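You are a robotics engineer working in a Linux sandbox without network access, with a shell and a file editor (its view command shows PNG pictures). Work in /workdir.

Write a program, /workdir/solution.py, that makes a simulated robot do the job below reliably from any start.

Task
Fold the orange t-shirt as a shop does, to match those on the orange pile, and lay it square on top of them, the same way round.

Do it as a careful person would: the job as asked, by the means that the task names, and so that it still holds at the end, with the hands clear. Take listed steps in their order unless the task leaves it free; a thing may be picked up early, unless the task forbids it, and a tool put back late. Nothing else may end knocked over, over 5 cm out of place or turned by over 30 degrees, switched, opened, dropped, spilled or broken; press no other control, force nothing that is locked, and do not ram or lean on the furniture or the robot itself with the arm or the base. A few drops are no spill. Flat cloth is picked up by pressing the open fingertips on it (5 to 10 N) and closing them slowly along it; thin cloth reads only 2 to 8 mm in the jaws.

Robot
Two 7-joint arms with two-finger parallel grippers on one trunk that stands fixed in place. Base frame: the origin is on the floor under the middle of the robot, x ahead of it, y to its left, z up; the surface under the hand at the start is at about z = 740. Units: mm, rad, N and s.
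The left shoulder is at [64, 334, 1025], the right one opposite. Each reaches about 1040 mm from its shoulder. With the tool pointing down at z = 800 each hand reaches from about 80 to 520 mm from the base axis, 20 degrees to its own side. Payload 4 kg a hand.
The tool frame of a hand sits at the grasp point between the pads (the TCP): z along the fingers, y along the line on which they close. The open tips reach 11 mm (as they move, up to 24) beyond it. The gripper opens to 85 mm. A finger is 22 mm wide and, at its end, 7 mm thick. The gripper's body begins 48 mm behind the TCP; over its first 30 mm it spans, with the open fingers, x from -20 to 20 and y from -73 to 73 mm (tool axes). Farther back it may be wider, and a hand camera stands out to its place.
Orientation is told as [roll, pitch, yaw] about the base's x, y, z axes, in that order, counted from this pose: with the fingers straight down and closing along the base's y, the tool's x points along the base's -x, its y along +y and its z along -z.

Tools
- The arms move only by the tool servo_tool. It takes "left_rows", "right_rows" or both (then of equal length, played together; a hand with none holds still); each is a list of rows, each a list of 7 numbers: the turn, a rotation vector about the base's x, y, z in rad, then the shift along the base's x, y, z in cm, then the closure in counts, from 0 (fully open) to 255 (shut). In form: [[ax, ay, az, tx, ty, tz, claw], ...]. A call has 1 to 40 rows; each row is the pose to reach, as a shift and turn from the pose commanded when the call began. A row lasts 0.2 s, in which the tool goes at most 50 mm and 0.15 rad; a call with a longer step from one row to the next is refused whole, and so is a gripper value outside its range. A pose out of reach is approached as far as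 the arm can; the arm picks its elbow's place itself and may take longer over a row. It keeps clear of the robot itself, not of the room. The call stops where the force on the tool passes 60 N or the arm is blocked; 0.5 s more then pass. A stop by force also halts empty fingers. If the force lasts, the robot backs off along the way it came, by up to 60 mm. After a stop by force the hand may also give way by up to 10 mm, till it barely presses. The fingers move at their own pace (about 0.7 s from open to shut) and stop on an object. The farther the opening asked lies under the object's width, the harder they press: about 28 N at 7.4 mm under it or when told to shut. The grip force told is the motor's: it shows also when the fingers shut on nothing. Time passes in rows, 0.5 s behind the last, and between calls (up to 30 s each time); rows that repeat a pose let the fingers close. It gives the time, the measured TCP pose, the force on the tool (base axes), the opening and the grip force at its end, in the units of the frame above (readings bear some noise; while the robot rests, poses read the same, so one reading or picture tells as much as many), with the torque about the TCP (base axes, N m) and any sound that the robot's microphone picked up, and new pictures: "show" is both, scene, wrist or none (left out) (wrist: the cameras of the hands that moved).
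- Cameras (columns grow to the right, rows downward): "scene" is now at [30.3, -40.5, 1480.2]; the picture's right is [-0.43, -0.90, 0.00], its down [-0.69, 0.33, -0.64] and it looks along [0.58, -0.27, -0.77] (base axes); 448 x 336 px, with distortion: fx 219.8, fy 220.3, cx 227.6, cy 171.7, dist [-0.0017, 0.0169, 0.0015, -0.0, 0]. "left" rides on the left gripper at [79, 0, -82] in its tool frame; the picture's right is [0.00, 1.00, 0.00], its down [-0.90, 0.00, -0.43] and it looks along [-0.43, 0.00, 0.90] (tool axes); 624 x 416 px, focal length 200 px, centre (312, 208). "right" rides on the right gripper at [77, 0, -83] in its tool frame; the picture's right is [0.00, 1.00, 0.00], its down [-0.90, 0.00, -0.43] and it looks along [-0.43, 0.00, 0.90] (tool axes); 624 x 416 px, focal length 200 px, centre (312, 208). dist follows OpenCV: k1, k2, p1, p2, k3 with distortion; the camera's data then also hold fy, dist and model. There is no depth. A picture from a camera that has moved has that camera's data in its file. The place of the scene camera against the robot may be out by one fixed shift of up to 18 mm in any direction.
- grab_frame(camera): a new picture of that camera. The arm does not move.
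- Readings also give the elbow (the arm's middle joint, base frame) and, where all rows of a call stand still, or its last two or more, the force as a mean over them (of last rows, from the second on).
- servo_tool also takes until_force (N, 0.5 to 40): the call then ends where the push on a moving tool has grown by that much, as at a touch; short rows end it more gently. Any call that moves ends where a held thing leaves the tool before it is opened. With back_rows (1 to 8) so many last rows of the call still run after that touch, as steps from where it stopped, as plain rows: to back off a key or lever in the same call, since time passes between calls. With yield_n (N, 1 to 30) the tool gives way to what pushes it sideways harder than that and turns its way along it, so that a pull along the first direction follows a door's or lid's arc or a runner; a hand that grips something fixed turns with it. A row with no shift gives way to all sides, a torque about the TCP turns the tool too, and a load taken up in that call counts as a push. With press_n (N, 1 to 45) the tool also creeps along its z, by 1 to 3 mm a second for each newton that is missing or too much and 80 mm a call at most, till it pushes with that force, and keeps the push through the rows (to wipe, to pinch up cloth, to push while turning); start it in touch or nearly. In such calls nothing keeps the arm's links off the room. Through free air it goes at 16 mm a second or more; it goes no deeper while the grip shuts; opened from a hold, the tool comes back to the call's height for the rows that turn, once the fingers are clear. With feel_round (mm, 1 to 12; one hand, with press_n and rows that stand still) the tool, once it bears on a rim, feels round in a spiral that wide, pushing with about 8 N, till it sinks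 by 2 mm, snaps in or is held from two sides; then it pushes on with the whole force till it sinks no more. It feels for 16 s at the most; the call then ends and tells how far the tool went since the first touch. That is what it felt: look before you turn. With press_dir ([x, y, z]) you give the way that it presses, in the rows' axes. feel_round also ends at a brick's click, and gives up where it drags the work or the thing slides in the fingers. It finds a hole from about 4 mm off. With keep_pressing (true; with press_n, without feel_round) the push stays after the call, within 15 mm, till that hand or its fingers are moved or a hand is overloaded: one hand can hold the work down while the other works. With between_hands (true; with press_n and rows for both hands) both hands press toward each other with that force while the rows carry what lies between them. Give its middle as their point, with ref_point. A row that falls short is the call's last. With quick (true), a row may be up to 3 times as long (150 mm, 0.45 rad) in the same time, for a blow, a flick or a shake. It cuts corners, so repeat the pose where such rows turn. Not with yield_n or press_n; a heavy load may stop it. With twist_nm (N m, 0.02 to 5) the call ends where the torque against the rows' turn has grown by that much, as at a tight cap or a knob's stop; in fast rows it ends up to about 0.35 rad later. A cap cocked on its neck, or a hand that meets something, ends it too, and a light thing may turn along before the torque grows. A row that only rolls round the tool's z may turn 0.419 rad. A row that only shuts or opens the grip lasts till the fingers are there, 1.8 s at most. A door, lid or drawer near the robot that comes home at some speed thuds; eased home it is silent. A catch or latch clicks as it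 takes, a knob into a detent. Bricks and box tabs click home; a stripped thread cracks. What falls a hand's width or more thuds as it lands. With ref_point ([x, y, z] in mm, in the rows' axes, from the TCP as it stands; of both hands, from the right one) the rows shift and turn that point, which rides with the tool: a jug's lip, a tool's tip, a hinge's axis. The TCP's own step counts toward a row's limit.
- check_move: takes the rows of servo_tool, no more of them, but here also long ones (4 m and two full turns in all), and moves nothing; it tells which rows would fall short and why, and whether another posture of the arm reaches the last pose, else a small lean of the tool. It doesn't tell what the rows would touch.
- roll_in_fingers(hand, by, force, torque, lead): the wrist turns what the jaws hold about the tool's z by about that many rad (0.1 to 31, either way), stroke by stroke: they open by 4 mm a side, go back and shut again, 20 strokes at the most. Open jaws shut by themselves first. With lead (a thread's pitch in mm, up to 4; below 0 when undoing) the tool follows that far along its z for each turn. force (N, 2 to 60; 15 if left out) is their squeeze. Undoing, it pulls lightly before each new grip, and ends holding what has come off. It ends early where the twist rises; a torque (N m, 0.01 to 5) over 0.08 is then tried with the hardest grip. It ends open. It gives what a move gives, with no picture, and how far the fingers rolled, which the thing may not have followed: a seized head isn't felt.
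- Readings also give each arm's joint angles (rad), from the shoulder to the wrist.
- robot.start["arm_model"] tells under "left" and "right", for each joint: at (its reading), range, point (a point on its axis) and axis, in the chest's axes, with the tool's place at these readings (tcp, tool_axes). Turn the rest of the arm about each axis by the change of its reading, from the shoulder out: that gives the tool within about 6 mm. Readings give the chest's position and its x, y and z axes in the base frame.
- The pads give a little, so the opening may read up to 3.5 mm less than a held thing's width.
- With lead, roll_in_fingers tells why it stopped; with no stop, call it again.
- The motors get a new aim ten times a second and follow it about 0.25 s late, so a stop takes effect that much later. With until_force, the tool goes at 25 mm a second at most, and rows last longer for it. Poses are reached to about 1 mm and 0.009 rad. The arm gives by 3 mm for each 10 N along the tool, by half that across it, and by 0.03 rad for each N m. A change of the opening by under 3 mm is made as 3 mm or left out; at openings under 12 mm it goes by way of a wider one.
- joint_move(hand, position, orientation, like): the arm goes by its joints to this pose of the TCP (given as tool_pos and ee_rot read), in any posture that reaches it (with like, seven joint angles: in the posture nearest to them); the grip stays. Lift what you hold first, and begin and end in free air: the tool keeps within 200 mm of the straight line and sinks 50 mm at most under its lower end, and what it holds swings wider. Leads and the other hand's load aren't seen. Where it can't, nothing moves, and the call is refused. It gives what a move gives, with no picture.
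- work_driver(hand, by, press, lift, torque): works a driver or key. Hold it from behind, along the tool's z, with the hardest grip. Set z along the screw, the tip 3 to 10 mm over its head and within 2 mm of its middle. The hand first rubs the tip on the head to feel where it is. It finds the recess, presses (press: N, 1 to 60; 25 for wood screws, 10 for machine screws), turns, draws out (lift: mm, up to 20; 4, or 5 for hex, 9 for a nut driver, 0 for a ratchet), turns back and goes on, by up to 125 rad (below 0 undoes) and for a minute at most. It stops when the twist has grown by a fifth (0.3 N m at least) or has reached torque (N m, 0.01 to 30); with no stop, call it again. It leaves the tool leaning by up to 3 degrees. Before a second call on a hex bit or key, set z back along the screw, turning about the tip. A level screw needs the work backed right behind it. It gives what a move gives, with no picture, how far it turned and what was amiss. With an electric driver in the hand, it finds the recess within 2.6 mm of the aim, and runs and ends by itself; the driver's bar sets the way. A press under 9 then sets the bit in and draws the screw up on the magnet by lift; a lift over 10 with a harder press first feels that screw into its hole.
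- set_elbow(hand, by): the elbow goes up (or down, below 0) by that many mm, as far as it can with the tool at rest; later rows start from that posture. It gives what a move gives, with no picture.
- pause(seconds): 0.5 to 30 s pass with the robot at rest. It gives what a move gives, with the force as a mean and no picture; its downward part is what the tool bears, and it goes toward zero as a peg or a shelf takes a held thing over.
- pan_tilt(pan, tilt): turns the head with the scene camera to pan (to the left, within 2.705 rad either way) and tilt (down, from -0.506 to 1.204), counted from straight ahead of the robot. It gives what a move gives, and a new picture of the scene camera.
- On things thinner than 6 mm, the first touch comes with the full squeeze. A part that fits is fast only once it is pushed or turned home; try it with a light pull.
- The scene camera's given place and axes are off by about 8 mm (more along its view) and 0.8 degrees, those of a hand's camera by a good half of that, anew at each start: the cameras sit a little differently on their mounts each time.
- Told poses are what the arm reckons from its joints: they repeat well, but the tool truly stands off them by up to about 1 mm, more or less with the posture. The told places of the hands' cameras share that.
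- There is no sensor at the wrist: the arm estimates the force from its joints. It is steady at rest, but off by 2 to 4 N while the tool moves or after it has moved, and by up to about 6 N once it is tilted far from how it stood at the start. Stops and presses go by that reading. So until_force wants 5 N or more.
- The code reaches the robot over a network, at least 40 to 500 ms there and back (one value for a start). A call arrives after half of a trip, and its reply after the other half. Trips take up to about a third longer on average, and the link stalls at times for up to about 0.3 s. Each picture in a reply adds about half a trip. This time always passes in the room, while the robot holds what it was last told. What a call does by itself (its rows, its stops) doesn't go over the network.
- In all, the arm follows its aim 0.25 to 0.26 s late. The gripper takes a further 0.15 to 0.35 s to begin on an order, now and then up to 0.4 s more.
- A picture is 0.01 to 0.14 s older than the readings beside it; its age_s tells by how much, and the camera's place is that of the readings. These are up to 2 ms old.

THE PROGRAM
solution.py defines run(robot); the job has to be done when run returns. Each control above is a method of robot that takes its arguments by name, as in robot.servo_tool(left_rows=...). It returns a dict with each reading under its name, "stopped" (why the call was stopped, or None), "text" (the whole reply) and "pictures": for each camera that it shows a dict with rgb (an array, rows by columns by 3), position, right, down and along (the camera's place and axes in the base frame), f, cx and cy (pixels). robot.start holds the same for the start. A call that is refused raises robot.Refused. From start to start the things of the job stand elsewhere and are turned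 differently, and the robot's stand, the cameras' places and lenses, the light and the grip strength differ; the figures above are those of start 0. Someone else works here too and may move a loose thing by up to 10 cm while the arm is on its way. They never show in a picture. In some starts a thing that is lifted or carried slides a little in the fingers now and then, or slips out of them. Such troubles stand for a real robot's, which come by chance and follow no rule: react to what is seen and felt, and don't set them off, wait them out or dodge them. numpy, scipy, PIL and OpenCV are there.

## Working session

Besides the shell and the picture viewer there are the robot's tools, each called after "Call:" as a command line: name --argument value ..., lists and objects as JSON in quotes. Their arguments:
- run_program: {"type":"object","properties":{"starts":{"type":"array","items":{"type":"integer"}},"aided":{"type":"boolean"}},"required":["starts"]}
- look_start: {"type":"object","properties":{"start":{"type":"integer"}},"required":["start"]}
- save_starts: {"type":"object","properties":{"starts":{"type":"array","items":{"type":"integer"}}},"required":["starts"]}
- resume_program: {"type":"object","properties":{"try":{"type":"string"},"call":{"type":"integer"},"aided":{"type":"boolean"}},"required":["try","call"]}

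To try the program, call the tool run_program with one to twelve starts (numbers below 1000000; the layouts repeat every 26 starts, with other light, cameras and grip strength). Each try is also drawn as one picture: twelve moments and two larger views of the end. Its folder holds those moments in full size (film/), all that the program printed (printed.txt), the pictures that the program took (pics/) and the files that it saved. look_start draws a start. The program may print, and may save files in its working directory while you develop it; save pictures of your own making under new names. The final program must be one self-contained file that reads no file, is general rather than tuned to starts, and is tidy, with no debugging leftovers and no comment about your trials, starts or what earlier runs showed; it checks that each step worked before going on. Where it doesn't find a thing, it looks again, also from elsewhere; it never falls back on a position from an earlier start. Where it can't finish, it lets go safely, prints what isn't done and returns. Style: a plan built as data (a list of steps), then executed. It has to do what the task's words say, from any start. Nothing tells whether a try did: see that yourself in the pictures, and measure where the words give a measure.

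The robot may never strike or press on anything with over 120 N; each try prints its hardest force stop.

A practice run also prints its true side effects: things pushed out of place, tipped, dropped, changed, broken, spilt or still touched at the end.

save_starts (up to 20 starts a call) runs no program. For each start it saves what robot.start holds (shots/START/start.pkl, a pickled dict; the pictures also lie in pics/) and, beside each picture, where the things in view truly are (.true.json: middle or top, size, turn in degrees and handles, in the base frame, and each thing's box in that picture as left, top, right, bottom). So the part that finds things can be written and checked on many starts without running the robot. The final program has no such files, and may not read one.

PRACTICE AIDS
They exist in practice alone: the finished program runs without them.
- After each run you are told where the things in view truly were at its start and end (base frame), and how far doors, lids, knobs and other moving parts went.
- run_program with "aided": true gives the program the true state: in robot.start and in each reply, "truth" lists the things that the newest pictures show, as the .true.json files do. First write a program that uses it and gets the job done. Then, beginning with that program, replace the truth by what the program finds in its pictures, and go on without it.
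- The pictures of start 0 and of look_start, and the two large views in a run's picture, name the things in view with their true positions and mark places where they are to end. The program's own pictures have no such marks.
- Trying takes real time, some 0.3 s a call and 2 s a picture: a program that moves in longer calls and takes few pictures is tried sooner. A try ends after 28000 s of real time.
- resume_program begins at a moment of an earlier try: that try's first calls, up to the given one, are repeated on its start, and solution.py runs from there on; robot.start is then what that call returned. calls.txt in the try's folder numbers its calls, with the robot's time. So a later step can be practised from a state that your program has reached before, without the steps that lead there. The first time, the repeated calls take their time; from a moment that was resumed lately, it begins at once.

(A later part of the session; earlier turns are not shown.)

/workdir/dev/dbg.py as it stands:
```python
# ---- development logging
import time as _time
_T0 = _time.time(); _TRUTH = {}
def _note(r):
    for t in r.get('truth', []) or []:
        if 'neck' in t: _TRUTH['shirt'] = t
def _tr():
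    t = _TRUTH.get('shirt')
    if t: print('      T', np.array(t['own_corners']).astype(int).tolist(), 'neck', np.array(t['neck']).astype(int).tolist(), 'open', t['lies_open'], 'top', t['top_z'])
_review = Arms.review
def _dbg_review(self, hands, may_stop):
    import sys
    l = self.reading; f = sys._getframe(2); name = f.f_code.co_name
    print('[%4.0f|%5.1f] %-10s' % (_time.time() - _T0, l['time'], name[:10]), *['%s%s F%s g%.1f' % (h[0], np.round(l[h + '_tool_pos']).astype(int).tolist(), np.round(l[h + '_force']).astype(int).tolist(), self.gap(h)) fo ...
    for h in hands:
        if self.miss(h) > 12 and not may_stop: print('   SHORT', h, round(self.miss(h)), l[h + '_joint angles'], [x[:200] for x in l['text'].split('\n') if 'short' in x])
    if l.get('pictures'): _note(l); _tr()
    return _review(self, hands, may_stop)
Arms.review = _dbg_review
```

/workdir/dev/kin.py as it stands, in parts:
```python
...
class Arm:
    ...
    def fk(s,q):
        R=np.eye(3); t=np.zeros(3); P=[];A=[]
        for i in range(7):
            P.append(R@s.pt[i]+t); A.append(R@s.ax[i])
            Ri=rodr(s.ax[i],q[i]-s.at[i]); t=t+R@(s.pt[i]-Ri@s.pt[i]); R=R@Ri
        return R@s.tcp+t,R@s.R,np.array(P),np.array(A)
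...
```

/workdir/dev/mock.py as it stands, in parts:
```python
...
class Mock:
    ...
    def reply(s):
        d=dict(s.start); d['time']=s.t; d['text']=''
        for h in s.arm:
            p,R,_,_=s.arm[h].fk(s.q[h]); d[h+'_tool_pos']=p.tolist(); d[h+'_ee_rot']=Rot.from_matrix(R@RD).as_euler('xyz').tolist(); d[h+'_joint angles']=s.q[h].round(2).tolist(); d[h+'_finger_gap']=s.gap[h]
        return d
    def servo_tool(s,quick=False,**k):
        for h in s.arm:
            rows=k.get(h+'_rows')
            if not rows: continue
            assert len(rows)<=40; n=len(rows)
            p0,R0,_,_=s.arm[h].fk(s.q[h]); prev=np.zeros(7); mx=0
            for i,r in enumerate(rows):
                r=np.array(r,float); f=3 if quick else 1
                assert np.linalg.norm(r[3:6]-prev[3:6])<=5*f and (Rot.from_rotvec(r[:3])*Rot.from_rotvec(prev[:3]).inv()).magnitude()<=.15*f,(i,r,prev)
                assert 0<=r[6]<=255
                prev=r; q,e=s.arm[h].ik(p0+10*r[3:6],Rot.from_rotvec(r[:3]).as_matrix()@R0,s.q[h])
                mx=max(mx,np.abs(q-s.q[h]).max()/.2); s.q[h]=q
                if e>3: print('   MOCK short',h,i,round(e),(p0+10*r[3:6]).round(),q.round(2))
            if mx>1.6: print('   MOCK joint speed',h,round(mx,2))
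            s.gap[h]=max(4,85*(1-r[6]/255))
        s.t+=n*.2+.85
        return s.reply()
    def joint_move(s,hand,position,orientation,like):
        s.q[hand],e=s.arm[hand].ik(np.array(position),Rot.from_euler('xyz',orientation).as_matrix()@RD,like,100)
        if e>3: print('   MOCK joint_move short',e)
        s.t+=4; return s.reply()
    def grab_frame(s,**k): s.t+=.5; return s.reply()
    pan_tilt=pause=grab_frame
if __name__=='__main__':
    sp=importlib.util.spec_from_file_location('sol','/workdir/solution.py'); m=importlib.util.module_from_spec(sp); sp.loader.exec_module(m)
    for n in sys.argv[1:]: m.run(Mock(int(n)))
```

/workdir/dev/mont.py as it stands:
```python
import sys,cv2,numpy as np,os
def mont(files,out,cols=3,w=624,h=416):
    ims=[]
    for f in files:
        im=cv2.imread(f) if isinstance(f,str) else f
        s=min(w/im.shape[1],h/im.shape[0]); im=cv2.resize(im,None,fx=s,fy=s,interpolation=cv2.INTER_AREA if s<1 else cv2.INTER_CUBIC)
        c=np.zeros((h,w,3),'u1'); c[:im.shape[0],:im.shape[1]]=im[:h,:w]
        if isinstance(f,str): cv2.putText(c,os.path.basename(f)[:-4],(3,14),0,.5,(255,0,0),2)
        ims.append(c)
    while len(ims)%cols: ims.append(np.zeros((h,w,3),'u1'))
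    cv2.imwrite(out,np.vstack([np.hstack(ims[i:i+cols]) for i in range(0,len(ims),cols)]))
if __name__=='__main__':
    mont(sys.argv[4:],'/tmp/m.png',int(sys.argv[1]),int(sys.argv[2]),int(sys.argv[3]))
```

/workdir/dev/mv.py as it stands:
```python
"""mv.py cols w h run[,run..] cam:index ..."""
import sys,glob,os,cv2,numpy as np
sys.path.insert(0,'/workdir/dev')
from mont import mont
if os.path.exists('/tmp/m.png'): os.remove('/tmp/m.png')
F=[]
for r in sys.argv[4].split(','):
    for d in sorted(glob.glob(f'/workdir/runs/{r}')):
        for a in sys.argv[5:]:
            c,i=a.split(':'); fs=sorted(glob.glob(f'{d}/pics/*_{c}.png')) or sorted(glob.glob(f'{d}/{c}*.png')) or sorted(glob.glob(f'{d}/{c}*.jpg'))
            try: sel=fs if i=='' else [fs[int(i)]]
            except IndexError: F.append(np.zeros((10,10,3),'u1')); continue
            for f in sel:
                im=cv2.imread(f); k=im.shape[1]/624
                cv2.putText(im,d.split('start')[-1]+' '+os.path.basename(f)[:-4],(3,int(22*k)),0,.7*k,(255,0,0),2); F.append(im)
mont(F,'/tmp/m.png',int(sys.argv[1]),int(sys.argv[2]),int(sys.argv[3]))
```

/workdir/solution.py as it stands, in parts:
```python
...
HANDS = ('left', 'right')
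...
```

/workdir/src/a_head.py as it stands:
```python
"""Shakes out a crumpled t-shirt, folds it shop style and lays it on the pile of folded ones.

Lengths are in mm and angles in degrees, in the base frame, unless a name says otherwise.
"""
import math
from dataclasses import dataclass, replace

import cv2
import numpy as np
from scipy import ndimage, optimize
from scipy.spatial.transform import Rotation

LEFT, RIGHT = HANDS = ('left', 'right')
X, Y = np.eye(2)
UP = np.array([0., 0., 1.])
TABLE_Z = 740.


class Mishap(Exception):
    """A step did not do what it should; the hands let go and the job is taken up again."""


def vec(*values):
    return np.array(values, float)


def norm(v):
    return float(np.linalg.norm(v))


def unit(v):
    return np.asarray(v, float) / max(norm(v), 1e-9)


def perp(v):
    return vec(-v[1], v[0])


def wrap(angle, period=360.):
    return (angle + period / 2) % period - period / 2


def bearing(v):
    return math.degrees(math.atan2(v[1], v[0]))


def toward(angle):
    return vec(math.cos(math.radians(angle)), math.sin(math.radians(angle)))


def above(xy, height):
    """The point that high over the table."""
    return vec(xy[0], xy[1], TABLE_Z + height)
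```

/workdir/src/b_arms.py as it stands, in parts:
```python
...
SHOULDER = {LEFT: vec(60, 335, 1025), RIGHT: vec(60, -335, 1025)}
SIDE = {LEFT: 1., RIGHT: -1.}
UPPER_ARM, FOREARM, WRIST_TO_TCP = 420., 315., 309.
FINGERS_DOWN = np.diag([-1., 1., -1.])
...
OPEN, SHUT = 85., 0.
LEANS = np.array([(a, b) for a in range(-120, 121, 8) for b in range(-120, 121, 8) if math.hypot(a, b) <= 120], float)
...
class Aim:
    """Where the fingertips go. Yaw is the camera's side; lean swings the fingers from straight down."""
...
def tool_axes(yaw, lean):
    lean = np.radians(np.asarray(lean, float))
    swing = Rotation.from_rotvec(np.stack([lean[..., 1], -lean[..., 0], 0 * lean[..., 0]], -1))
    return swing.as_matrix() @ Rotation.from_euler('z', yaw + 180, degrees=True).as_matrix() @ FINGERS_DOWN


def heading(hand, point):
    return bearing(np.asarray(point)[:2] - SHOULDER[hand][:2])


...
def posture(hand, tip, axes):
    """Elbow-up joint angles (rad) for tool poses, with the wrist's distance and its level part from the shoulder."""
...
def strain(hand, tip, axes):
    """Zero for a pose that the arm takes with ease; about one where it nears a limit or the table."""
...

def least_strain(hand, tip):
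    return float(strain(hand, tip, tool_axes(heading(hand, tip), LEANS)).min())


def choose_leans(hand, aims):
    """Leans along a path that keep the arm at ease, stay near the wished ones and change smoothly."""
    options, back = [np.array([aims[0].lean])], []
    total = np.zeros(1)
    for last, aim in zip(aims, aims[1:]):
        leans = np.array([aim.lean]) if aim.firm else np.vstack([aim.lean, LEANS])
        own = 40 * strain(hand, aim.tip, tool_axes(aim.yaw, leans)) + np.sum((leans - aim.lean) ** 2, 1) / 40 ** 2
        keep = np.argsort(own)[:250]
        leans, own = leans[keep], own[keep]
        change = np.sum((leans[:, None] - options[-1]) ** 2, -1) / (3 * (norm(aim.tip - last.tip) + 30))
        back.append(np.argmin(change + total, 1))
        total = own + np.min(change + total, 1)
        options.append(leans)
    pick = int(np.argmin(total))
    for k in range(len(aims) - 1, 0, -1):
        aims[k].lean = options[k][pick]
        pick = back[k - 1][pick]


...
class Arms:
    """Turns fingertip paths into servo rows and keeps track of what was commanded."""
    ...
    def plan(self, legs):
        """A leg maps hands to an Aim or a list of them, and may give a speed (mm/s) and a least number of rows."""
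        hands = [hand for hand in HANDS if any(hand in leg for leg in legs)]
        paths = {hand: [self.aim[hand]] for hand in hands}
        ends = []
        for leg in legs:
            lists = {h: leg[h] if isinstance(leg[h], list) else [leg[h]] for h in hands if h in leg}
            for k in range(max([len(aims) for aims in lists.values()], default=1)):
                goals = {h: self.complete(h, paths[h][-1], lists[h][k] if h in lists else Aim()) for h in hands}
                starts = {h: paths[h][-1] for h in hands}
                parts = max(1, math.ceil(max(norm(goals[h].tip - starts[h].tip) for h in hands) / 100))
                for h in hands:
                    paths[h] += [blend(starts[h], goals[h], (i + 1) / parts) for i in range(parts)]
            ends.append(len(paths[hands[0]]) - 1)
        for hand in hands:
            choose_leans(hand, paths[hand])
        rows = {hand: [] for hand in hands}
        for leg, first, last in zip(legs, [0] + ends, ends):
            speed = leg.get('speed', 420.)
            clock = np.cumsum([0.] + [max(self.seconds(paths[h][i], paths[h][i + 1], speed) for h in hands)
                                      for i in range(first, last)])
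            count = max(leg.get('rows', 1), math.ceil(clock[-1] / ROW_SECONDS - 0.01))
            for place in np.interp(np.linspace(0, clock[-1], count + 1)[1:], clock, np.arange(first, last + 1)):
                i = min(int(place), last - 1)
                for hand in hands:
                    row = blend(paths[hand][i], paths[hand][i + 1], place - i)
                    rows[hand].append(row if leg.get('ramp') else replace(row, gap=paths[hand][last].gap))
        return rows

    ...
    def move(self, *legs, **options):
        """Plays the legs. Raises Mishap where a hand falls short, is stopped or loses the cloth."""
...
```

View /tmp/m.png

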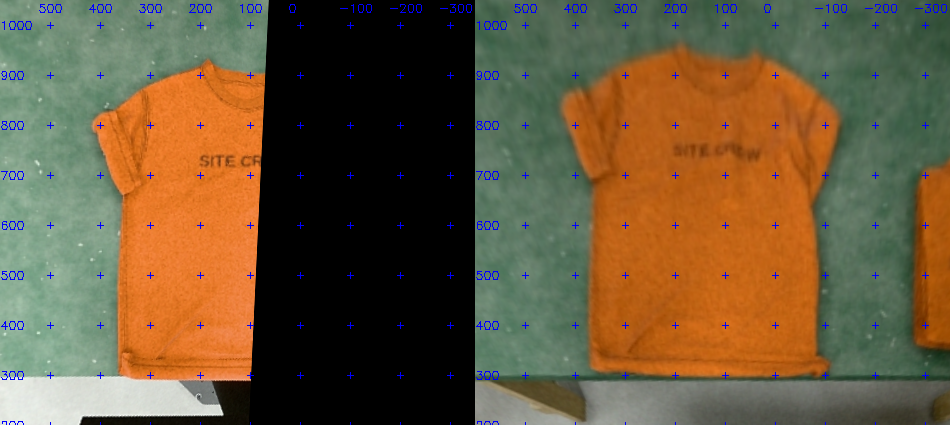

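```bash
cd /workdir; cat > src/c_moves.py <<'EOF'


# ---------------------------------------------------------------- handling cloth

@dataclass
class Grip:
    """A pinch at `point`. The finger on the `out` side covers `share` of the closing stroke."""
    point: np.ndarray
    out: np.ndarray
    share: float = 1.
    gap: float = 45.
    floor: float = 0.
    yaw: float = None


def contact_aim(hand, tip, yaw):
    """An aim at the table that leans only as far as the arm needs, with both fingertips level."""
    tilts = np.arange(-64., 65., 4.)
    leans = tilts[:, None] * toward(yaw)
    cost = 40 * strain(hand, tip + 12 * UP, tool_axes(yaw, leans)) + (tilts / 40) ** 2
    best = int(np.argmin(cost))
    return Aim(tip + 11 * abs(math.sin(math.radians(tilts[best]))) * UP, yaw, leans[best], True), float(cost[best])


def grip_aim(hand, grip):
    tip = above(grip.point, grip.floor - 2.)
    yaws = [bearing(grip.out) + 90, bearing(grip.out) - 90] if grip.yaw is None else [grip.yaw]
    return min((contact_aim(hand, tip, yaw) for yaw in yaws), key=lambda pair: pair[1])


def pinch(arms, grips, lift=25., clear=70.):
    """Presses the open fingertips on the cloth, closes them along it and lifts a little."""
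    over, near, down, shut, up = {}, {'speed': 220}, {'speed': 45}, {'ramp': True, 'rows': 4}, {'speed': 150}
    for hand, grip in grips.items():
        aim = grip_aim(hand, grip)[0]
        start = aim.tip + np.append(grip.out, 0) * grip.gap * (grip.share - .5)
        over[hand] = replace(aim, tip=start + clear * UP, gap=grip.gap)
        near[hand] = replace(aim, tip=start + 12 * UP)
        down[hand] = replace(aim, tip=start)
        shut[hand] = replace(aim, gap=SHUT)
        up[hand] = replace(aim, tip=aim.tip + lift * UP)
    arms.holding |= set(grips)
    arms.move(over, near, down, shut, {'rows': 3}, up)


def arc(start, end, rise, height, yaws=(None, None), leans=(np.zeros(2), np.zeros(2)), steps=8):
    """Aims along the half ellipse on which a flap's edge goes over; `height` is where it ends."""
    aims = []
    for k in range(1, steps + 1):
        angle, share = math.pi * k / steps, k / steps
        tip = above(start + (1 - math.cos(angle)) / 2 * (end - start), max(height * share, 18) + rise * math.sin(angle))
        yaw = None if yaws[0] is None else yaws[0] + share * (yaws[1] - yaws[0])
        aims.append(Aim(tip, yaw, leans[0] + share * (leans[1] - leans[0])))
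    return aims


def release(arms, ways, *then, **options):
    """Opens the fingers a little and draws them off the cloth's edge along `ways`."""
    arms.holding -= set(ways)
    def shifted(hand, along, up):
        return replace(arms.aim[hand], tip=arms.tip(hand) + np.append(ways[hand] * along, up), gap=None, firm=up < 50)
    arms.move({'rows': 3, **{hand: Aim(gap=30.) for hand in ways}},
              {'speed': 120, **{hand: shifted(hand, 35, 6) for hand in ways}},
              {hand: shifted(hand, 45, 100) for hand in ways}, *then, **options)
EOF
cat > dev/e5.py <<'EOF'

def T():
    t = _TRUTH['shirt']; return np.array(t['own_corners'])[:, :2], np.array(t['neck'][:2])
def view(xc, yc, w=520, z=430):
    return {h: Aim(above((xc - 60, yc + SIDE[h] * w / 2), z), 0., vec(10, 0), gap=OPEN) for h in HANDS}
def run(robot):
    A = Arms(robot); _note(robot.start); print(A.aim)
    xc, yc = 650, 130
    pinch(A, {LEFT: Grip(vec(795, 385), unit(vec(.3, 1)), .9), RIGHT: Grip(vec(318, 335), Y, .9)})
    def pair(x, z, w, dx=50, lean=0, yaw=None, dz=0):
        return {LEFT: Aim(above((x + dx, yc + 60 + w / 2), z + dz), yaw, vec(lean, 0)), RIGHT: Aim(above((x - dx, yc + 60 - w / 2), z - dz), yaw, vec(lean, 0))}
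    A.move({LEFT: Aim(above((740, 400), 250)), RIGHT: Aim(above((380, 200), 250))},
           pair(480, 560, 440, 80, 30, 0.), pair(440, 720, 470, 0, 50, 0., 40), show='scene')
    A.move({'speed': 100, **{h: replace(A.aim[h], tip=A.tip(h) + vec(0, 70 * SIDE[h], 0)) for h in HANDS}}, until_force=5, show='scene')
    w = A.tip(LEFT)[1] - A.tip(RIGHT)[1] - 15; print('w', w, A.aim)
    A.move(pair(330, 700, w, 0, 40, None, 45), pair(310, 610, w, 0, 40, None, 45), pair(780, 200, w, 10, 30, None, 45), {'speed': 200, **pair(850, 130, w, 15, 35, None, 45)}, show='both')
EOF
cat > dev/mk.sh <<'EOF'
#!/bin/bash
cd /workdir; cat src/a_head.py src/b_arms.py src/c_moves.py dev/dbg.py "$@" > solution.py
EOF
chmod +x dev/mk.sh; dev/mk.sh dev/e5.py
cat > /tmp/mk2.py <<'EOF'
EOF
cat >> dev/mock.py <<'EOF'
EOF
python3 - <<'EOF'
import re
s=open('/workdir/dev/mock.py').read()
s=s.replace("    for n in sys.argv[1:]: m.run(Mock(int(n)))","""    for n in sys.argv[1:]:
        k=Mock(int(n.split(':')[0]))
        if ':' in n:
            for h,sg,y in (('left',1,362),('right',-1,-102)):
                ax=m.tool_axes(-sg*90,(0,-sg*15)); q=m.posture(h,np.array([600,y,1190.]),ax)[0]; k.q[h]=q
            k.start=k.reply()
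        m.run(k)""")
open('/workdir/dev/mock.py','w').write(s)
EOF
python3 dev/mock.py 21:r
```

```text
{'left': Aim(tip=array([ 599.05388644,  358.64222642, 1200.89120603]), yaw=-89.99728723611331, lean=array([ 1.00311813e-02, -1.50026180e+01]), firm=True, gap=85.0), 'right': Aim(tip=array([ 594.14256432, -100.56287022, 1197.04279262]), yaw=89.9953430293167, lean=array([-1.10239525e-03,  1.50067146e+01]), firm=True, gap=85.0)}
   MOCK short left 0 6 [ 624.  369. 1174.] [-0.24  0.77 -0.26  0.33 -0.06  2.04  1.44]
   MOCK joint speed right 2.77
[   0|  4.8] pinch      l[792, 386, 788] F[0, 0, 0] g4.0 r[313, 335, 789] F[0, 0, 0] g4.0  pic
      T [[371, 23, 742], [509, 31, 741], [449, -82, 743], [427, 73, 741]] neck [652, 38, 749] open 0.13 top 881.0
   MOCK joint speed left 1.99
[   0| 10.1] run        l[420, 431, 1513] F[0, 0, 0] g4.0 r[422, -45, 1436] F[0, 0, 0] g4.0  pic
      T [[371, 23, 742], [509, 31, 741], [449, -82, 743], [427, 73, 741]] neck [652, 38, 749] open 0.13 top 881.0
[   0| 11.8] run        l[420, 501, 1513] F[0, 0, 0] g4.0 r[422, -115, 1436] F[0, 0, 0] g4.0  pic
      T [[371, 23, 742], [509, 31, 741], [449, -82, 743], [427, 73, 741]] neck [652, 38, 749] open 0.13 top 881.0
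w 595.0 {'left': Aim(tip=array([ 440.,  495., 1500.]), yaw=np.float64(-2.1316282072803006e-14), lean=array([ 56., -16.]), firm=True, gap=0.0), 'right': Aim(tip=array([ 440., -115., 1420.]), yaw=np.float64(1.7763568394002505e-14), lean=array([48.,  0.]), firm=True, gap=0.0)}
   MOCK joint speed left 2.44
[   0| 16.8] run        l[852, 487, 935] F[0, 0, 0] g4.0 r[822, -108, 845] F[0, 0, 0] g4.0  pic
      T [[371, 23, 742], [509, 31, 741], [449, -82, 743], [427, 73, 741]] neck [652, 38, 749] open 0.13 top 881.0
```

Call:
resume_program --try "006_start21" --call 18 --aided true

```text
start 21: the program crashed; ended at 90 s after 1 calls; force stops 0; side effects: none; picture: runs/008_start21/film.png
truly, at the start (base frame, mm): orange t-shirt middle [513.0, 13.0, 781.0], its own corners (two of the hem, then the upper outer ends) [[371.0, 23.0, 742.0], [509.0, 31.0, 741.0], [449.0, -82.0, 743.0], [427.0, 73.0, 741.0]], the middle of its top edge [652.0, 38.0, 749.0], 13% lying open; folded orange t-shirt middle [516.0, -412.0, 769.0], turned -89.0 degrees; folded orange t-shirt middle [522.0, -408.0, 749.0], turned -91.0 degrees
truly, at the end (base frame, mm): orange t-shirt middle [595.0, 135.0, 746.0], its own corners (two of the hem, then the upper outer ends) [[339.0, 350.0, 754.0], [303.0, -103.0, 751.0], [737.0, -38.0, 741.0], [810.0, 395.0, 761.0]], the middle of its top edge [898.0, 115.0, 742.0], 79% lying open
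{'left': Aim(tip=array([ 599.7121492 ,  362.14783641, 1190.0277752 ]), yaw=-90.3478773410414, lean=array([6.30410986, 0.2487862 ]), firm=True, gap=85.0), 'right': Aim(tip=array([ 601.94509453, -101.27623465, 1190.50271835]), yaw=89.90943149422877, lean=array([11.21562261,  4.30705556]), firm=True, gap=85.0)}
[  82| 90.3] pinch      l[766, 397, 901] F[0, 0, 3] g45.3 r[351, 285, 895] F[-2, 6, 0] g44.7 STOP stopped in row 8 (left hand): the arm was blocked (arm near the other  
   SHORT left 136 [-0.34, 1.15, -0.948, 0.646, 0.826, 1.442, 0.319] ['left hand out of reach, approached as far as the arm can: row 8 (row 8: the arm would meet the other arm; short by 23.0 mm and 0.07 rad)', 'right hand out of reach, approached as far as the arm can: row 8 (row 8: the arm would meet the other arm; short by 37.0 mm and 0.087 rad)']
   SHORT right 146 [-1.717, -1.045, -2.365, 0.805, -0.501, 1.34, 1.995] ['left hand out of reach, approached as far as the arm can: row 8 (row 8: the arm would meet the other arm; short by 23.0 mm and 0.07 rad)', 'right hand out of reach, approached as far as the arm can: row 8 (row 8: the arm would meet the other arm; short by 37.0 mm and 0.087 rad)']
Traceback (most recent call last):
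  File "solution.py", line 374, in run
    pinch(A, {LEFT: Grip(vec(795, 385), unit(vec(.3, 1)), .9), RIGHT: Grip(vec(318, 335), Y, .9)})
    ~~~~~^^^^^^^^^^^^^^^^^^^^^^^^^^^^^^^^^^^^^^^^^^^^^^^^^^^^^^^^^^^^^^^^^^^^^^^^^^^^^^^^^^^^^^^^^
  File "solution.py", line 325, in pinch
    arms.move(over, near, down, shut, {'rows': 3}, up)
    ~~~~~~~~~^^^^^^^^^^^^^^^^^^^^^^^^^^^^^^^^^^^^^^^^^
  File "solution.py", line 267, in move
    self.review(rows, 'until_force' in options)
    ~~~~~~~~~~~^^^^^^^^^^^^^^^^^^^^^^^^^^^^^^^^
  File "solution.py", line 364, in _dbg_review
    return _review(self, hands, may_stop)
  File "solution.py", line 280, in review
    raise Mishap(stopped or f'the {short[0]} hand fell short of its place')
<run_path>.Mishap: stopped in row 8 (left hand): the arm was blocked (arm near the other arm); the commanded pose is now the measured one
```

```bash
cd /workdir; python3 - <<'EOF'
import sys; sys.path.insert(0,'dev')
from kin import *
from scipy.spatial.distance import cdist
S={}
for h,q in (('left',[-0.34, 1.15, -0.948, 0.646, 0.826, 1.442, 0.319]),('right',[-1.717, -1.045, -2.365, 0.805, -0.501, 1.34, 1.995])):
    p,R,P,A=Arm(h).fk(np.array(q)); print(h,p.round(),'elbow',P[3].round(),'wrist',P[5].round(),'cam',(p+R@[79,0,-82]).round(), R[:,2].round(2)); 
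    pts=[P[1],P[3],P[5],p]; S[h]=np.vstack([np.linspace(a,b,20) for a,b in zip(pts,pts[1:])])
    print(Arm(h).rng.round(2).tolist())
D=cdist(S['left'],S['right']); i,j=np.unravel_index(D.argmin(),D.shape); print(D.min(),i,j,S['left'][i],S['right'][j])
EOF
grep -h -o "near the other[^;]*\|would meet[^;]*" runs/*/printed.txt | sort | uniq -c
```

```text
left [767. 397. 901.] elbow [ 417.  465. 1201.] wrist [ 726.  407. 1208.] cam [825. 363. 993.] [ 0.13 -0.03 -0.99]
[[-3.05, 3.05], [-2.2, 2.2], [-3.05, 3.05], [0.03, 2.53], [-3.05, 3.05], [-2.04, 2.04], [-3.05, 3.05]]
right [351. 285. 894.] elbow [  97.   35. 1232.] wrist [ 289.  281. 1198.] cam [259. 302. 960.] [ 0.2   0.01 -0.98]
[[-3.05, 3.05], [-2.2, 2.2], [-3.05, 3.05], [0.03, 2.53], [-3.05, 3.05], [-2.04, 2.04], [-3.05, 3.05]]
133.4266784003645 11 44 [ 266.21455261  410.23084295 1126.98899801] [ 302.33263417  281.96675476 1133.8070896 ]
      1 near the other  
      1 near the other arm)
     12 would meet the other arm
```

```bash
cd /workdir; python3 - <<'EOF'
s=open('src/b_arms.py').read()
s=s.replace('''def least_strain(hand, tip):''','''def skeleton(hand, tip, axes):
    """Points along the upper arm, forearm and hand in the elbow-up posture."""
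    joints = posture(hand, tip, axes)[0]
    turn, tilt = -SIDE[hand] * joints[..., 0], joints[..., 1]
    elbow = SHOULDER[hand] + UPPER_ARM * np.stack([np.sin(tilt) * np.cos(turn), np.sin(tilt) * np.sin(turn), np.cos(tilt)], -1)
    wrist = tip - (WRIST_TO_TCP + 24) * axes[..., 2]
    links = [(SHOULDER[hand], elbow), (elbow, wrist), (wrist, tip - 60 * axes[..., 2])]
    return np.stack([a + share * (b - a) for a, b in links for share in (.25, .5, .75, 1.)], -2)


def crowding(points, others):
    """Zero while two arms' skeletons keep well apart; about one where the robot would soon refuse to go on."""
    apart = np.linalg.norm(points[..., :, None, :] - others[..., None, :, :], axis=-1).min((-1, -2))
    return np.maximum((205 - apart) / 35, 0) ** 2


def least_strain(hand, tip):''')
s=s.replace('''def choose_leans(hand, aims):
    """Leans along a path that keep the arm at ease, stay near the wished ones and change smoothly."""
    options, back = [np.array([aims[0].lean])], []
    total = np.zeros(1)
    for last, aim in zip(aims, aims[1:]):
        leans = np.array([aim.lean]) if aim.firm else np.vstack([aim.lean, LEANS])
        own = 40 * strain(hand, aim.tip, tool_axes(aim.yaw, leans)) + np.sum((leans - aim.lean) ** 2, 1) / 40 ** 2
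        keep = np.argsort(own)[:250]
        leans, own = leans[keep], own[keep]
''','''def choose_leans(hand, aims, others):
    """Leans along a path that keep the arm at ease and off the other one, near the wished ones and smooth."""
    options, back = [np.array([aims[0].lean])], []
    total = np.zeros(1)
    for last, aim, other in zip(aims, aims[1:], others[1:]):
        leans = np.array([aim.lean]) if aim.firm else np.vstack([aim.lean, LEANS])
        axes = tool_axes(aim.yaw, leans)
        own = 40 * strain(hand, aim.tip, axes) + np.sum((leans - aim.lean) ** 2, 1) / 40 ** 2
        keep = np.argsort(own)[:200]
        leans, own = leans[keep], own[keep]
        if other is not None:
            own += 20 * crowding(skeleton(hand, aim.tip, axes[keep]), skeleton(OTHER[hand], other.tip, tool_axes(other.yaw, other.lean)))
''')
s=s.replace('''    pick = int(np.argmin(total))
    for k in range(len(aims) - 1, 0, -1):
        aims[k].lean = options[k][pick]
        pick = back[k - 1][pick]
''','''    pick, chosen = int(np.argmin(total)), []
    for k in range(len(aims) - 1, 0, -1):
        chosen.append(replace(aims[k], lean=options[k][pick]))
        pick = back[k - 1][pick]
    return [aims[0]] + chosen[::-1]
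''')
s=s.replace('''        for hand in hands:
            choose_leans(hand, paths[hand])
        rows =''','''        wished, count = paths, len(paths[hands[0]])
        paths = {h: [None if h in hands else self.aim[h]] * count for h in HANDS}
        for hand in hands + hands[:-1]:
            paths[hand] = choose_leans(hand, wished[hand], paths[OTHER[hand]])
        rows =''')
s=s.replace("SIDE = {LEFT: 1., RIGHT: -1.}","SIDE = {LEFT: 1., RIGHT: -1.}\nOTHER = {LEFT: RIGHT, RIGHT: LEFT}")
open('src/b_arms.py','w').write(s)
s=open('src/c_moves.py').read()
a=s.index('def contact_aim'); b=s.index('def pinch')
s=s[:a]+'''def contact_options(hand, grip):
    """Aims for a grip, which lean only so that both fingertips stay level, with their costs and skeletons."""
    tip, tilts = above(grip.point, grip.floor - 2.), np.arange(-64., 65., 4.)
    aims, costs, points = [], [], []
    for yaw in [bearing(grip.out) + 90, bearing(grip.out) - 90] if grip.yaw is None else [grip.yaw]:
        leans = tilts[:, None] * toward(yaw)
        axes = tool_axes(yaw, leans)
        aims += [Aim(tip + 11 * abs(math.sin(math.radians(t))) * UP, yaw, lean, True) for t, lean in zip(tilts, leans)]
        costs.append(40 * strain(hand, tip + 12 * UP, axes) + (tilts / 40) ** 2
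                     + (wrap(yaw - heading(hand, tip)) / 150) ** 2)
        points.append(skeleton(hand, tip, axes))
    return aims, np.concatenate(costs), np.concatenate(points)


def contact_aims(grips):
    """The easiest aims for one grip or two at once, and what they cost."""
    options = {hand: contact_options(hand, grip) for hand, grip in grips.items()}
    if len(options) == 1:
        (hand, (aims, costs, _)), = options.items()
        return {hand: aims[int(np.argmin(costs))]}, float(costs.min())
    (lefts, left_costs, left_points), (rights, right_costs, right_points) = options[LEFT], options[RIGHT]
    costs = left_costs[:, None] + right_costs + 20 * crowding(left_points[:, None], right_points[None])
    i, j = np.unravel_index(np.argmin(costs), costs.shape)
    return {LEFT: lefts[i], RIGHT: rights[j]}, float(costs.min())


'''+s[b:]
s=s.replace('''    for hand, grip in grips.items():
        aim = grip_aim(hand, grip)[0]
''','''    for hand, aim in contact_aims(grips)[0].items():
        grip = grips[hand]
''')
open('src/c_moves.py','w').write(s)
s=open('dev/mock.py').read()
s=s.replace("        s.t+=n*.2+.85\n","""        s.t+=n*.2+.85
        from scipy.spatial.distance import cdist
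        if len(S)==2: 
            dm=min(cdist(a,b).min() for a,b in zip(S['left'],S['right']))
        else:
            o=[h for h in s.arm if h not in S][0]; ok=s.skel(o); dm=min(cdist(a,ok).min() for a in list(S.values())[0])
        if dm<175: print('   MOCK arms near',round(dm))
""").replace("    def servo_tool(s,quick=False,**k):\n","""    def skel(s,h):
        p,R,P,A=s.arm[h].fk(s.q[h]); pts=[P[1],P[3],P[5],p-40*R[:,2]]; return np.vstack([np.linspace(a,b,10) for a,b in zip(pts,pts[1:])])
    def servo_tool(s,quick=False,**k):
        S={}
""").replace("s.q[h]=q\n                if e>3","s.q[h]=q; S.setdefault(h,[]).append(s.skel(h))\n                if e>3")
open('dev/mock.py','w').write(s)
s=open('dev/e5.py').read()
s=s.replace("Grip(vec(318, 335), Y, .9)","Grip(vec(322, 335), -X, .7, 40)").replace("; print(A.aim)","").replace(", A.aim)",")")
s=s.replace("    pinch(A, {LEFT","    for h in HANDS: print(robot.start[h + '_joint angles'], robot.start[h + '_elbow'])\n    pinch(A, {LEFT")
open('dev/e5.py','w').write(s)
EOF
dev/mk.sh dev/e5.py; time python3 dev/mock.py 21:r | grep -v "  T "
```

```text
[-0.21, 0.8, 0.0, 0.11, -0.33, 2.26, 1.57] [202.9, 360.1, 1419.1]
[0.27, 0.81, 0.0, 0.11, -0.3, 2.14, 1.13] [193.0, -349.0, 1423.9]
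   MOCK joint speed left 1.7
   MOCK joint speed right 2.85
   MOCK arms near 161
[   0|  4.8] pinch      l[786, 388, 789] F[0, 0, 0] g4.0 r[322, 325, 789] F[0, 0, 0] g4.0  pic
   MOCK joint speed left 1.9
[   0|  8.7] run        l[420, 431, 1513] F[0, 0, 0] g4.0 r[422, -45, 1436] F[0, 0, 0] g4.0  pic
[   0| 10.3] run        l[420, 501, 1513] F[0, 0, 0] g4.0 r[422, -115, 1436] F[0, 0, 0] g4.0  pic
w 595.0
   MOCK joint speed left 3.33
   MOCK joint speed right 1.79
[   0| 15.4] run        l[852, 487, 935] F[0, 0, 0] g4.0 r[822, -108, 845] F[0, 0, 0] g4.0  pic
real	0m0.789s
user	0m0.823s
sys	0m0.114s
```

Call:
resume_program --try "006_start21" --call 18 --aided true

```text
start 21: the program ran to its end; ended at 105 s after 4 calls; force stops 0; side effects: cs tee is still touched; picture: runs/009_start21/film.png
truly, at the start (base frame, mm): orange t-shirt middle [513.0, 13.0, 781.0], its own corners (two of the hem, then the upper outer ends) [[371.0, 23.0, 742.0], [509.0, 31.0, 741.0], [449.0, -82.0, 743.0], [427.0, 73.0, 741.0]], the middle of its top edge [652.0, 38.0, 749.0], 13% lying open; folded orange t-shirt middle [516.0, -412.0, 769.0], turned -89.0 degrees; folded orange t-shirt middle [522.0, -408.0, 749.0], turned -91.0 degrees
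truly, at the end (base frame, mm): orange t-shirt middle [628.0, 216.0, 773.0], its own corners (two of the hem, then the upper outer ends) [[858.0, -63.0, 826.0], [543.0, -63.0, 741.0], [327.0, 338.0, 741.0], [875.0, 432.0, 928.0]], the middle of its top edge [602.0, 452.0, 742.0], 76% lying open
[-0.056, 0.539, 0.023, 0.63, -0.016, 1.862, 1.646] [274.9, 347.0, 1385.7]
[-2.515, -0.677, -2.14, 0.531, -0.71, 1.892, 1.435] [268.1, -161.1, 1349.1]
[ 116| 90.3] pinch      l[786, 387, 789] F[0, 1, 0] g3.6 r[322, 324, 788] F[-2, 1, -1] g4.5  
[ 197| 95.1] run        l[422, 430, 1512] F[0, -1, 1] g3.9 r[422, -45, 1436] F[-2, 2, -6] g4.5  pic
      T [[462, -59, 1427], [442, -75, 1018], [462, 330, 828], [445, 428, 1515]] neck [452, 489, 1167] open 0.1 top 1515.0
[ 219| 96.7] run        l[422, 442, 1512] F[0, -2, 0] g3.9 r[422, -58, 1435] F[0, 3, 0] g4.5 STOP stopped in row 2 (right hand): the force on the tool changed by as muc pic
      T [[462, -72, 1426], [436, -98, 1017], [433, 316, 837], [445, 440, 1515]] neck [451, 493, 1165] open 0.1 top 1515.0
w 479.61857856753255
[ 319|104.9] run        l[853, 431, 936] F[0, -2, -1] g3.9 r[823, -50, 847] F[0, 4, -2] g4.5  pic
      T [[858, -63, 828], [543, -63, 741], [327, 338, 741], [876, 432, 928]] neck [602, 452, 742] open 0.76 top 932.0
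```

```bash
cd /workdir; ls runs/009_start21/pics | grep png | tr '\n' ' '; python3 dev/mv.py 3 520 370 '009_start21' scene:0 scene:1 scene:2 left:-1 right:-1
```

```text
032_left.png 032_right.png 032_scene.png 034_scene.png 035_scene.png 036_left.png 036_right.png 036_scene.png 
```

View /tmp/m.png

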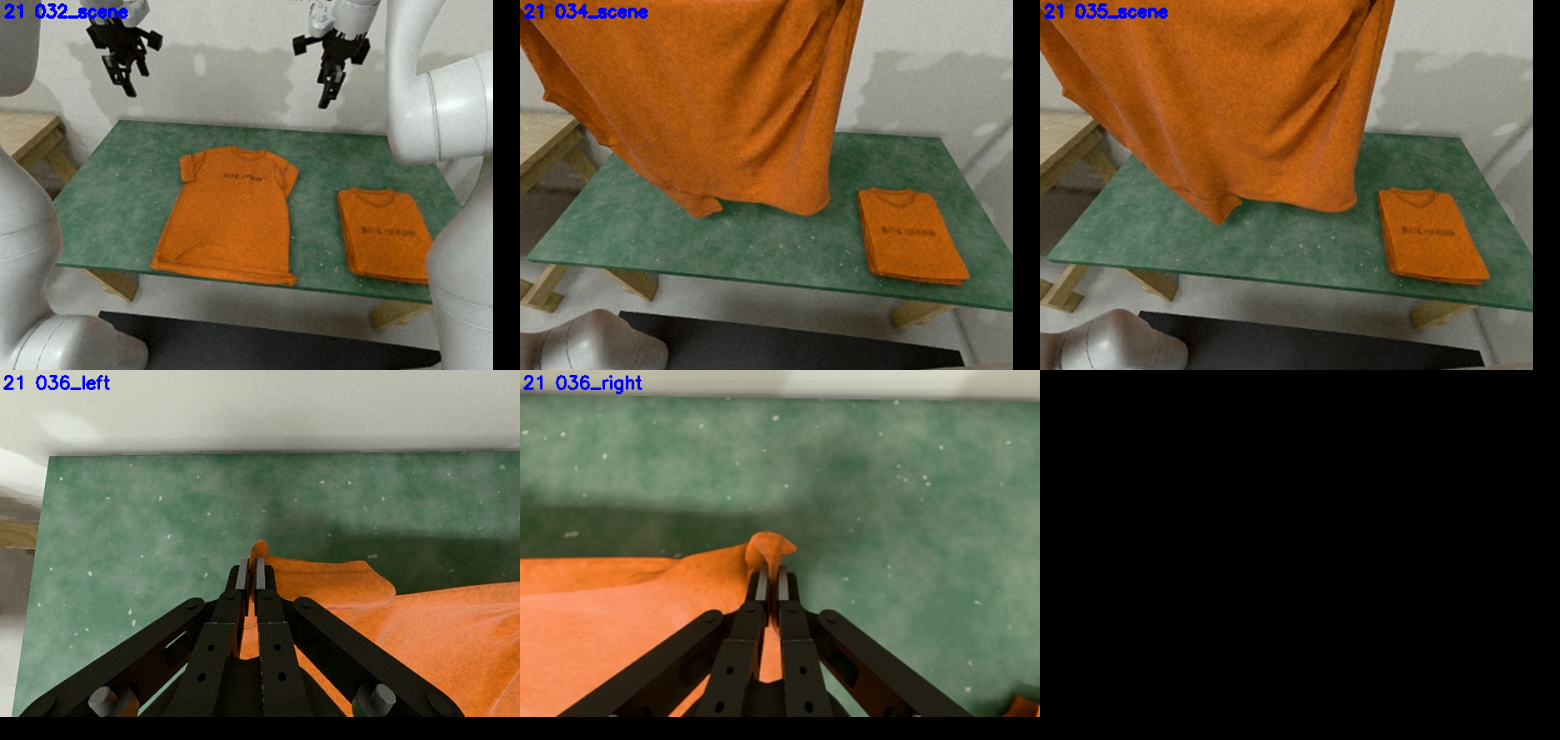

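```bash
cd /workdir; python3 dev/mv.py 1 896 672 '009_start21' scene:3
```

```text
(no output)
```

View /tmp/m.png

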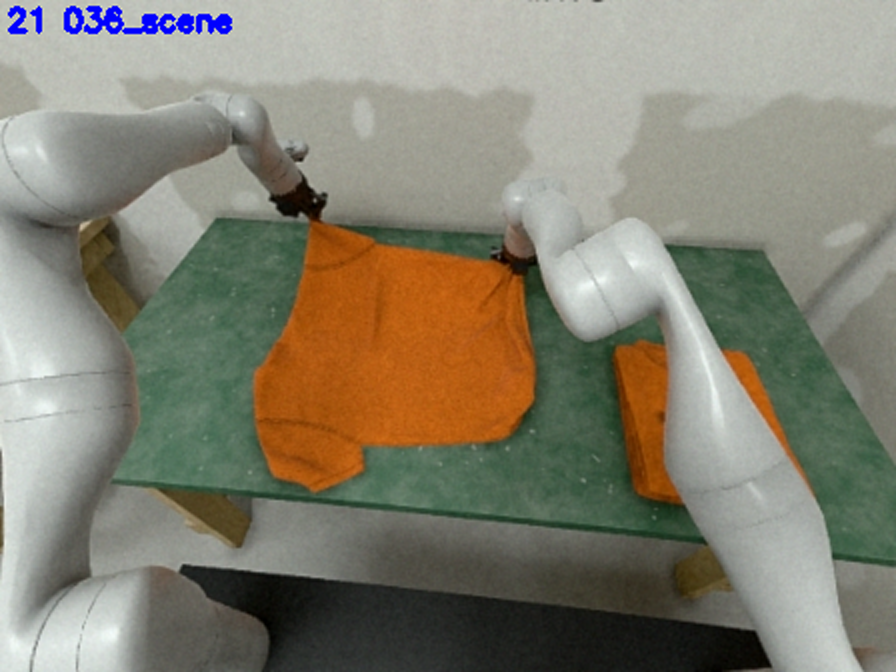

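```bash
cd /workdir; cat > dev/e5.py <<'EOF'

def run(robot):
    A = Arms(robot); _note(robot.start); A.holding = set(HANDS)
    for h in HANDS: A.aim[h].gap = SHUT
    yc = 190; S = 500
    def pair(x, z, dz=45, dx=0, lean=30):
        w = math.sqrt(S * S - 4 * dz * dz - 4 * dx * dx)
        return {LEFT: Aim(above((x + dx, yc + w / 2), z + dz), None, vec(lean, 0)), RIGHT: Aim(above((x - dx, yc - w / 2), z - dz), None, vec(lean, 0))}
    A.move(pair(340, 640), pair(330, 570), pair(480, 330), pair(680, 170), show='scene')
    A.move(pair(900, 150), show='scene')
    A.move(pair(620, 560, 100), pair(420, 640, 100), {'rows': 3}, show='scene')
    A.move(pair(350, 620, 100), pair(350, 550, 100), pair(520, 340, 100, 10), pair(700, 180, 70, 30), show='scene')
    A.move(pair(880, 150, 45, 30), show='scene')
    yc = 0
    A.move(pair(700, 560, 70), pair(750, 660, 70), {'rows': 3}, show='scene')
    A.move({'speed': 700, **pair(420, 640, 70)}, {'speed': 700, **pair(440, 480, 70)}, {'speed': 700, **pair(680, 200, 60, 20)}, show='scene')
    A.move(pair(880, 150, 45, 30), show='scene')
EOF
dev/mk.sh dev/e5.py; cat runs/009_start21/calls.txt | tail -5
```

```text
18 85.3 s servo_tool
19 90.3 s servo_tool
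20 95.1 s servo_tool
21 96.7 s servo_tool
22 104.9 s servo_tool
```

Call:
resume_program --try "009_start21" --call 21 --aided true

```text
start 21: the program crashed; ended at 107 s after 3 calls; force stops 0; side effects: cs tee is still touched; picture: runs/010_start21/film.png
truly, at the start (base frame, mm): orange t-shirt middle [513.0, 13.0, 781.0], its own corners (two of the hem, then the upper outer ends) [[371.0, 23.0, 742.0], [509.0, 31.0, 741.0], [449.0, -82.0, 743.0], [427.0, 73.0, 741.0]], the middle of its top edge [652.0, 38.0, 749.0], 13% lying open; folded orange t-shirt middle [516.0, -412.0, 769.0], turned -89.0 degrees; folded orange t-shirt middle [522.0, -408.0, 749.0], turned -91.0 degrees
truly, at the end (base frame, mm): orange t-shirt middle [410.0, 248.0, 1139.0], its own corners (two of the hem, then the upper outer ends) [[443.0, -54.0, 1281.0], [404.0, -59.0, 889.0], [424.0, 395.0, 803.0], [427.0, 423.0, 1495.0]], the middle of its top edge [474.0, 406.0, 1144.0], 11% lying open
[ 230|101.0] run        l[667, 436, 976] F[0, -3, 0] g3.9 r[666, -54, 886] F[-1, 2, -2] g4.5  pic
      T [[701, -67, 866], [415, -78, 742], [332, 298, 741], [690, 436, 968]] neck [466, 473, 742] open 0.63 top 972.0
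[ 255|102.7] run        l[888, 437, 955] F[0, -3, -1] g3.9 r[885, -55, 865] F[-1, 3, -2] g4.5  pic
      T [[923, -68, 850], [576, -130, 742], [378, 305, 741], [910, 437, 947]] neck [672, 500, 742] open 0.78 top 951.0
[ 282|106.5] run        l[403, 424, 1497] F[0, -2, -2] g3.9 r[409, -40, 1302] F[0, 4, -2] g4.5  pic
   SHORT left 33 [-0.74, 0.101, 0.061, 0.375, -0.705, 2.058, 0.264] ['left hand out of reach, approached as far as the arm can: row 12 (row 12: joint 6 at its end (1 is at the shoulder); short by 2.0 mm and 0.087 rad)']
      T [[443, -54, 1281], [407, -59, 890], [424, 391, 802], [427, 423, 1495]] neck [474, 401, 1144] open 0.11 top 1495.0
Traceback (most recent call last):
  File "solution.py", line 410, in run
    A.move(pair(620, 560, 100), pair(420, 640, 100), {'rows': 3}, show='scene')
    ~~~~~~^^^^^^^^^^^^^^^^^^^^^^^^^^^^^^^^^^^^^^^^^^^^^^^^^^^^^^^^^^^^^^^^^^^^^
  File "solution.py", line 290, in move
    self.review(rows, 'until_force' in options)
    ~~~~~~~~~~~^^^^^^^^^^^^^^^^^^^^^^^^^^^^^^^^
  File "solution.py", line 398, in _dbg_review
    return _review(self, hands, may_stop)
  File "solution.py", line 303, in review
    raise Mishap(stopped or f'the {short[0]} hand fell short of its place')
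<run_path>.Mishap: the left hand fell short of its place
```

```bash
cd /workdir; ls runs/010_start21/pics | grep png | tr '\n' ' '; python3 dev/mv.py 3 520 390 '010_start21' scene:-3 scene:-2 scene:-1
```

```text
036_scene.png 037_scene.png 038_scene.png 039_scene.png 
```

View /tmp/m.png

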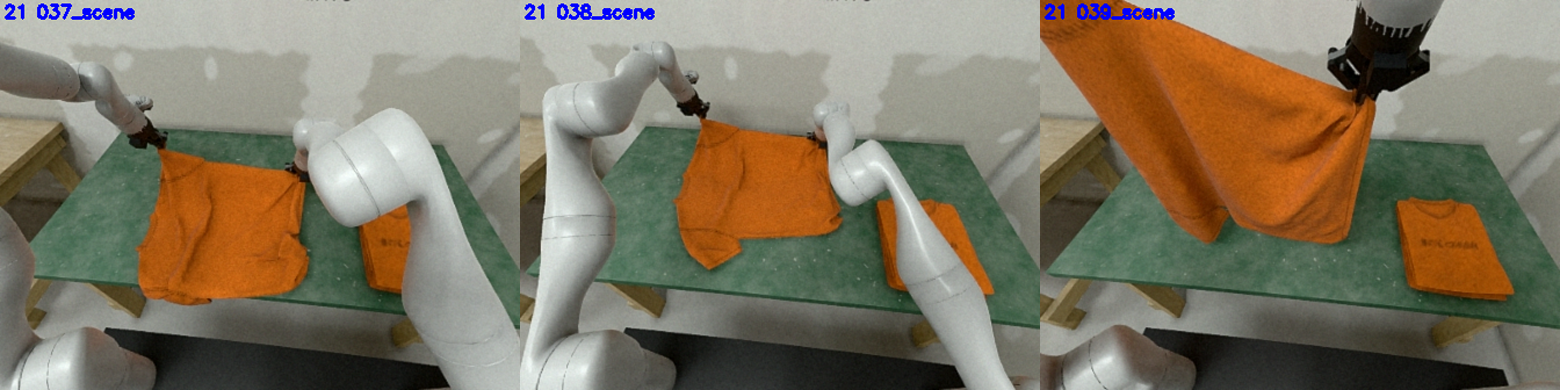

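```bash
cd /workdir; cut -c1-170 runs/007_start21/printed.txt | head -30; ls runs/007_start21/pics | grep png | tr '\n' ' '; python3 dev/mv.py 3 520 390 '007_start21' scene:
```

```text
[  42| 90.6] pinch    l [763, -101, 824] F[0, 1, 0] g4.5 r [305, -79, 822] F[-1, 2, 0] g5.1 
      T [[340, 344, 751], [302, -80, 806], [743, -70, 757], [809, 395, 760]] neck [887, 103, 742] open 0.79 top 827.0
span 458.44311533711567
[  85| 94.1] up       l [700, 358, 1360] F[2, 0, 0] g4.5 r [700, -100, 1359] F[-1, 0, -3] g5.1 
   SHORT left 19 0.01 [-0.012, 0.312, 0.344, 0.827, -0.33, 1.173, 0.244] []
   SHORT right 20 0.01 [-2.463, -0.51, -1.85, 0.757, -1.033, 1.37, 0.492] []
[ 124| 97.5] stretch  l [701, 420, 1359] F[1, -3, -1] g3.9 r [700, -160, 1359] F[0, 2, -3] g5.7 STOP stopped in row 5 (right hand): the force on the tool changed by as mu
      T [[682, -178, 922], [711, -157, 1346], [700, 408, 1270], [677, 330, 761]] neck [775, 452, 1097] open 0.09 top 1363.0
span 564.5008714402421
   SHORT left 97 1.2 [-0.508, 0.449, -0.358, 2.536, -0.518, -0.325, 0.545] ['left hand out of reach, approached as far as the arm can: row 17 (row 17: joint 4 at its end 
   SHORT right 87 0.08 [-2.084, -0.77, -2.075, 2.084, -1.244, 0.752, 1.21] ['left hand out of reach, approached as far as the arm can: row 17 (row 17: joint 4 at its end 
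[ 174|102.0] lay      l [415, 412, 824] F[2, -3, 0] g3.6 r [467, -154, 818] F[1, 3, 0] g5.1 
   SHORT left 366 1.79 [-0.689, 0.499, -0.597, 2.529, -0.787, -0.4, 0.822] ['left hand out of reach, approached as far as the arm can: row 4 (row 4: joint 4 at its end (1
   SHORT right 361 1.14 [-2.066, -0.759, -2.072, 2.108, -1.25, 0.74, 1.225] ['left hand out of reach, approached as far as the arm can: row 4 (row 4: joint 4 at its end (
[ 201|104.3] open     l [415, 414, 824] F[2, -1, 0] g31.5 r [459, -154, 818] F[0, 2, -2] g31.2 
      T [[844, -151, 742], [487, -147, 749], [450, 400, 752], [834, 341, 741]] neck [609, 504, 742] open 0.87 top 767.0
   len 655 hem 357 span 389
[ 228|108.9] down     l [462, 375, 765] F[-1, -1, 11] g45.9 r [491, -124, 763] F[-1, 2, 6] g56.1 
      T [[844, -151, 742], [479, -143, 756], [451, 402, 748], [834, 341, 741]] neck [609, 504, 742] open 0.87 top 766.0
[ 269|111.7] shut     l [485, 377, 787] F[0, 0, -1] g4.5 r [513, -123, 786] F[-3, 3, -1] g4.5 
      T [[844, -152, 742], [514, -144, 771], [480, 402, 769], [834, 341, 741]] neck [611, 506, 742] open 0.81 top 790.0
[ 307|113.9] fold     l [471, 376, 778] F[1, -1, 2] g4.5 r [528, -122, 777] F[-1, 3, 1] g4.5 
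      T [[845, -151, 742], [523, -143, 764], [458, 400, 763], [830, 341, 741]] neck [592, 502, 742] open 0.81 top 782.0
[ 342|116.5] free     l [441, 374, 888] F[1, 0, 1] g30.3 r [559, -119, 887] F[0, 3, 2] g30.3 
[ 362|120.3] view     l [520, 359, 1170] F[-1, 0, 0] g84.9 r [520, -100, 1170] F[-2, 1, -3] g84.9 
      T [[845, -151, 742], [516, -149, 763], [457, 402, 760], [830, 341, 741]] neck [593, 503, 742] open 0.81 top 783.0
   SHORT left 109 0.18 [-0.065, 1.049, -0.113, 0.728, -3.063, -1.213, -3.054] ['left hand out of reach, approached as far as the arm can: row 8 (row 8: joint 5, 7 at its 
   SHORT right 68 0.01 [-2.69, -1.372, -1.723, 0.499, -1.372, 1.398, 0.129] ['left hand out of reach, approached as far as the arm can: row 8 (row 8: joint 5, 7 at its en
[ 370|123.1] down     l [779, 342, 867] F[0, 0, -1] g44.7 r [824, -145, 831] F[-2, 1, -1] g44.7 
      T [[845, -151, 742], [516, -149, 763], [457, 402, 760], [830, 341, 741]] neck [593, 503, 742] open 0.81 top 783.0
031_left.png 031_right.png 031_scene.png 032_left.png 032_right.png 035_left.png 035_right.png 035_scene.png 037_left.png 037_right.png 037_scene.png 038_left.png 038_right.png 039_left.png 039_right.png 041_left.png 041_right.png 041_scene.png 043_left.png 043_right.png 043_scene.png 044_left.png 044_right.png 045_left.png 045_right.png 046_left.png 046_right.png 046_scene.png 048_left.png 048_right.png 048_scene.png 049_right.png 050_right.png 051_right.png 051_scene.png 053_left.png 053_right.png 053_scene.png 
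```

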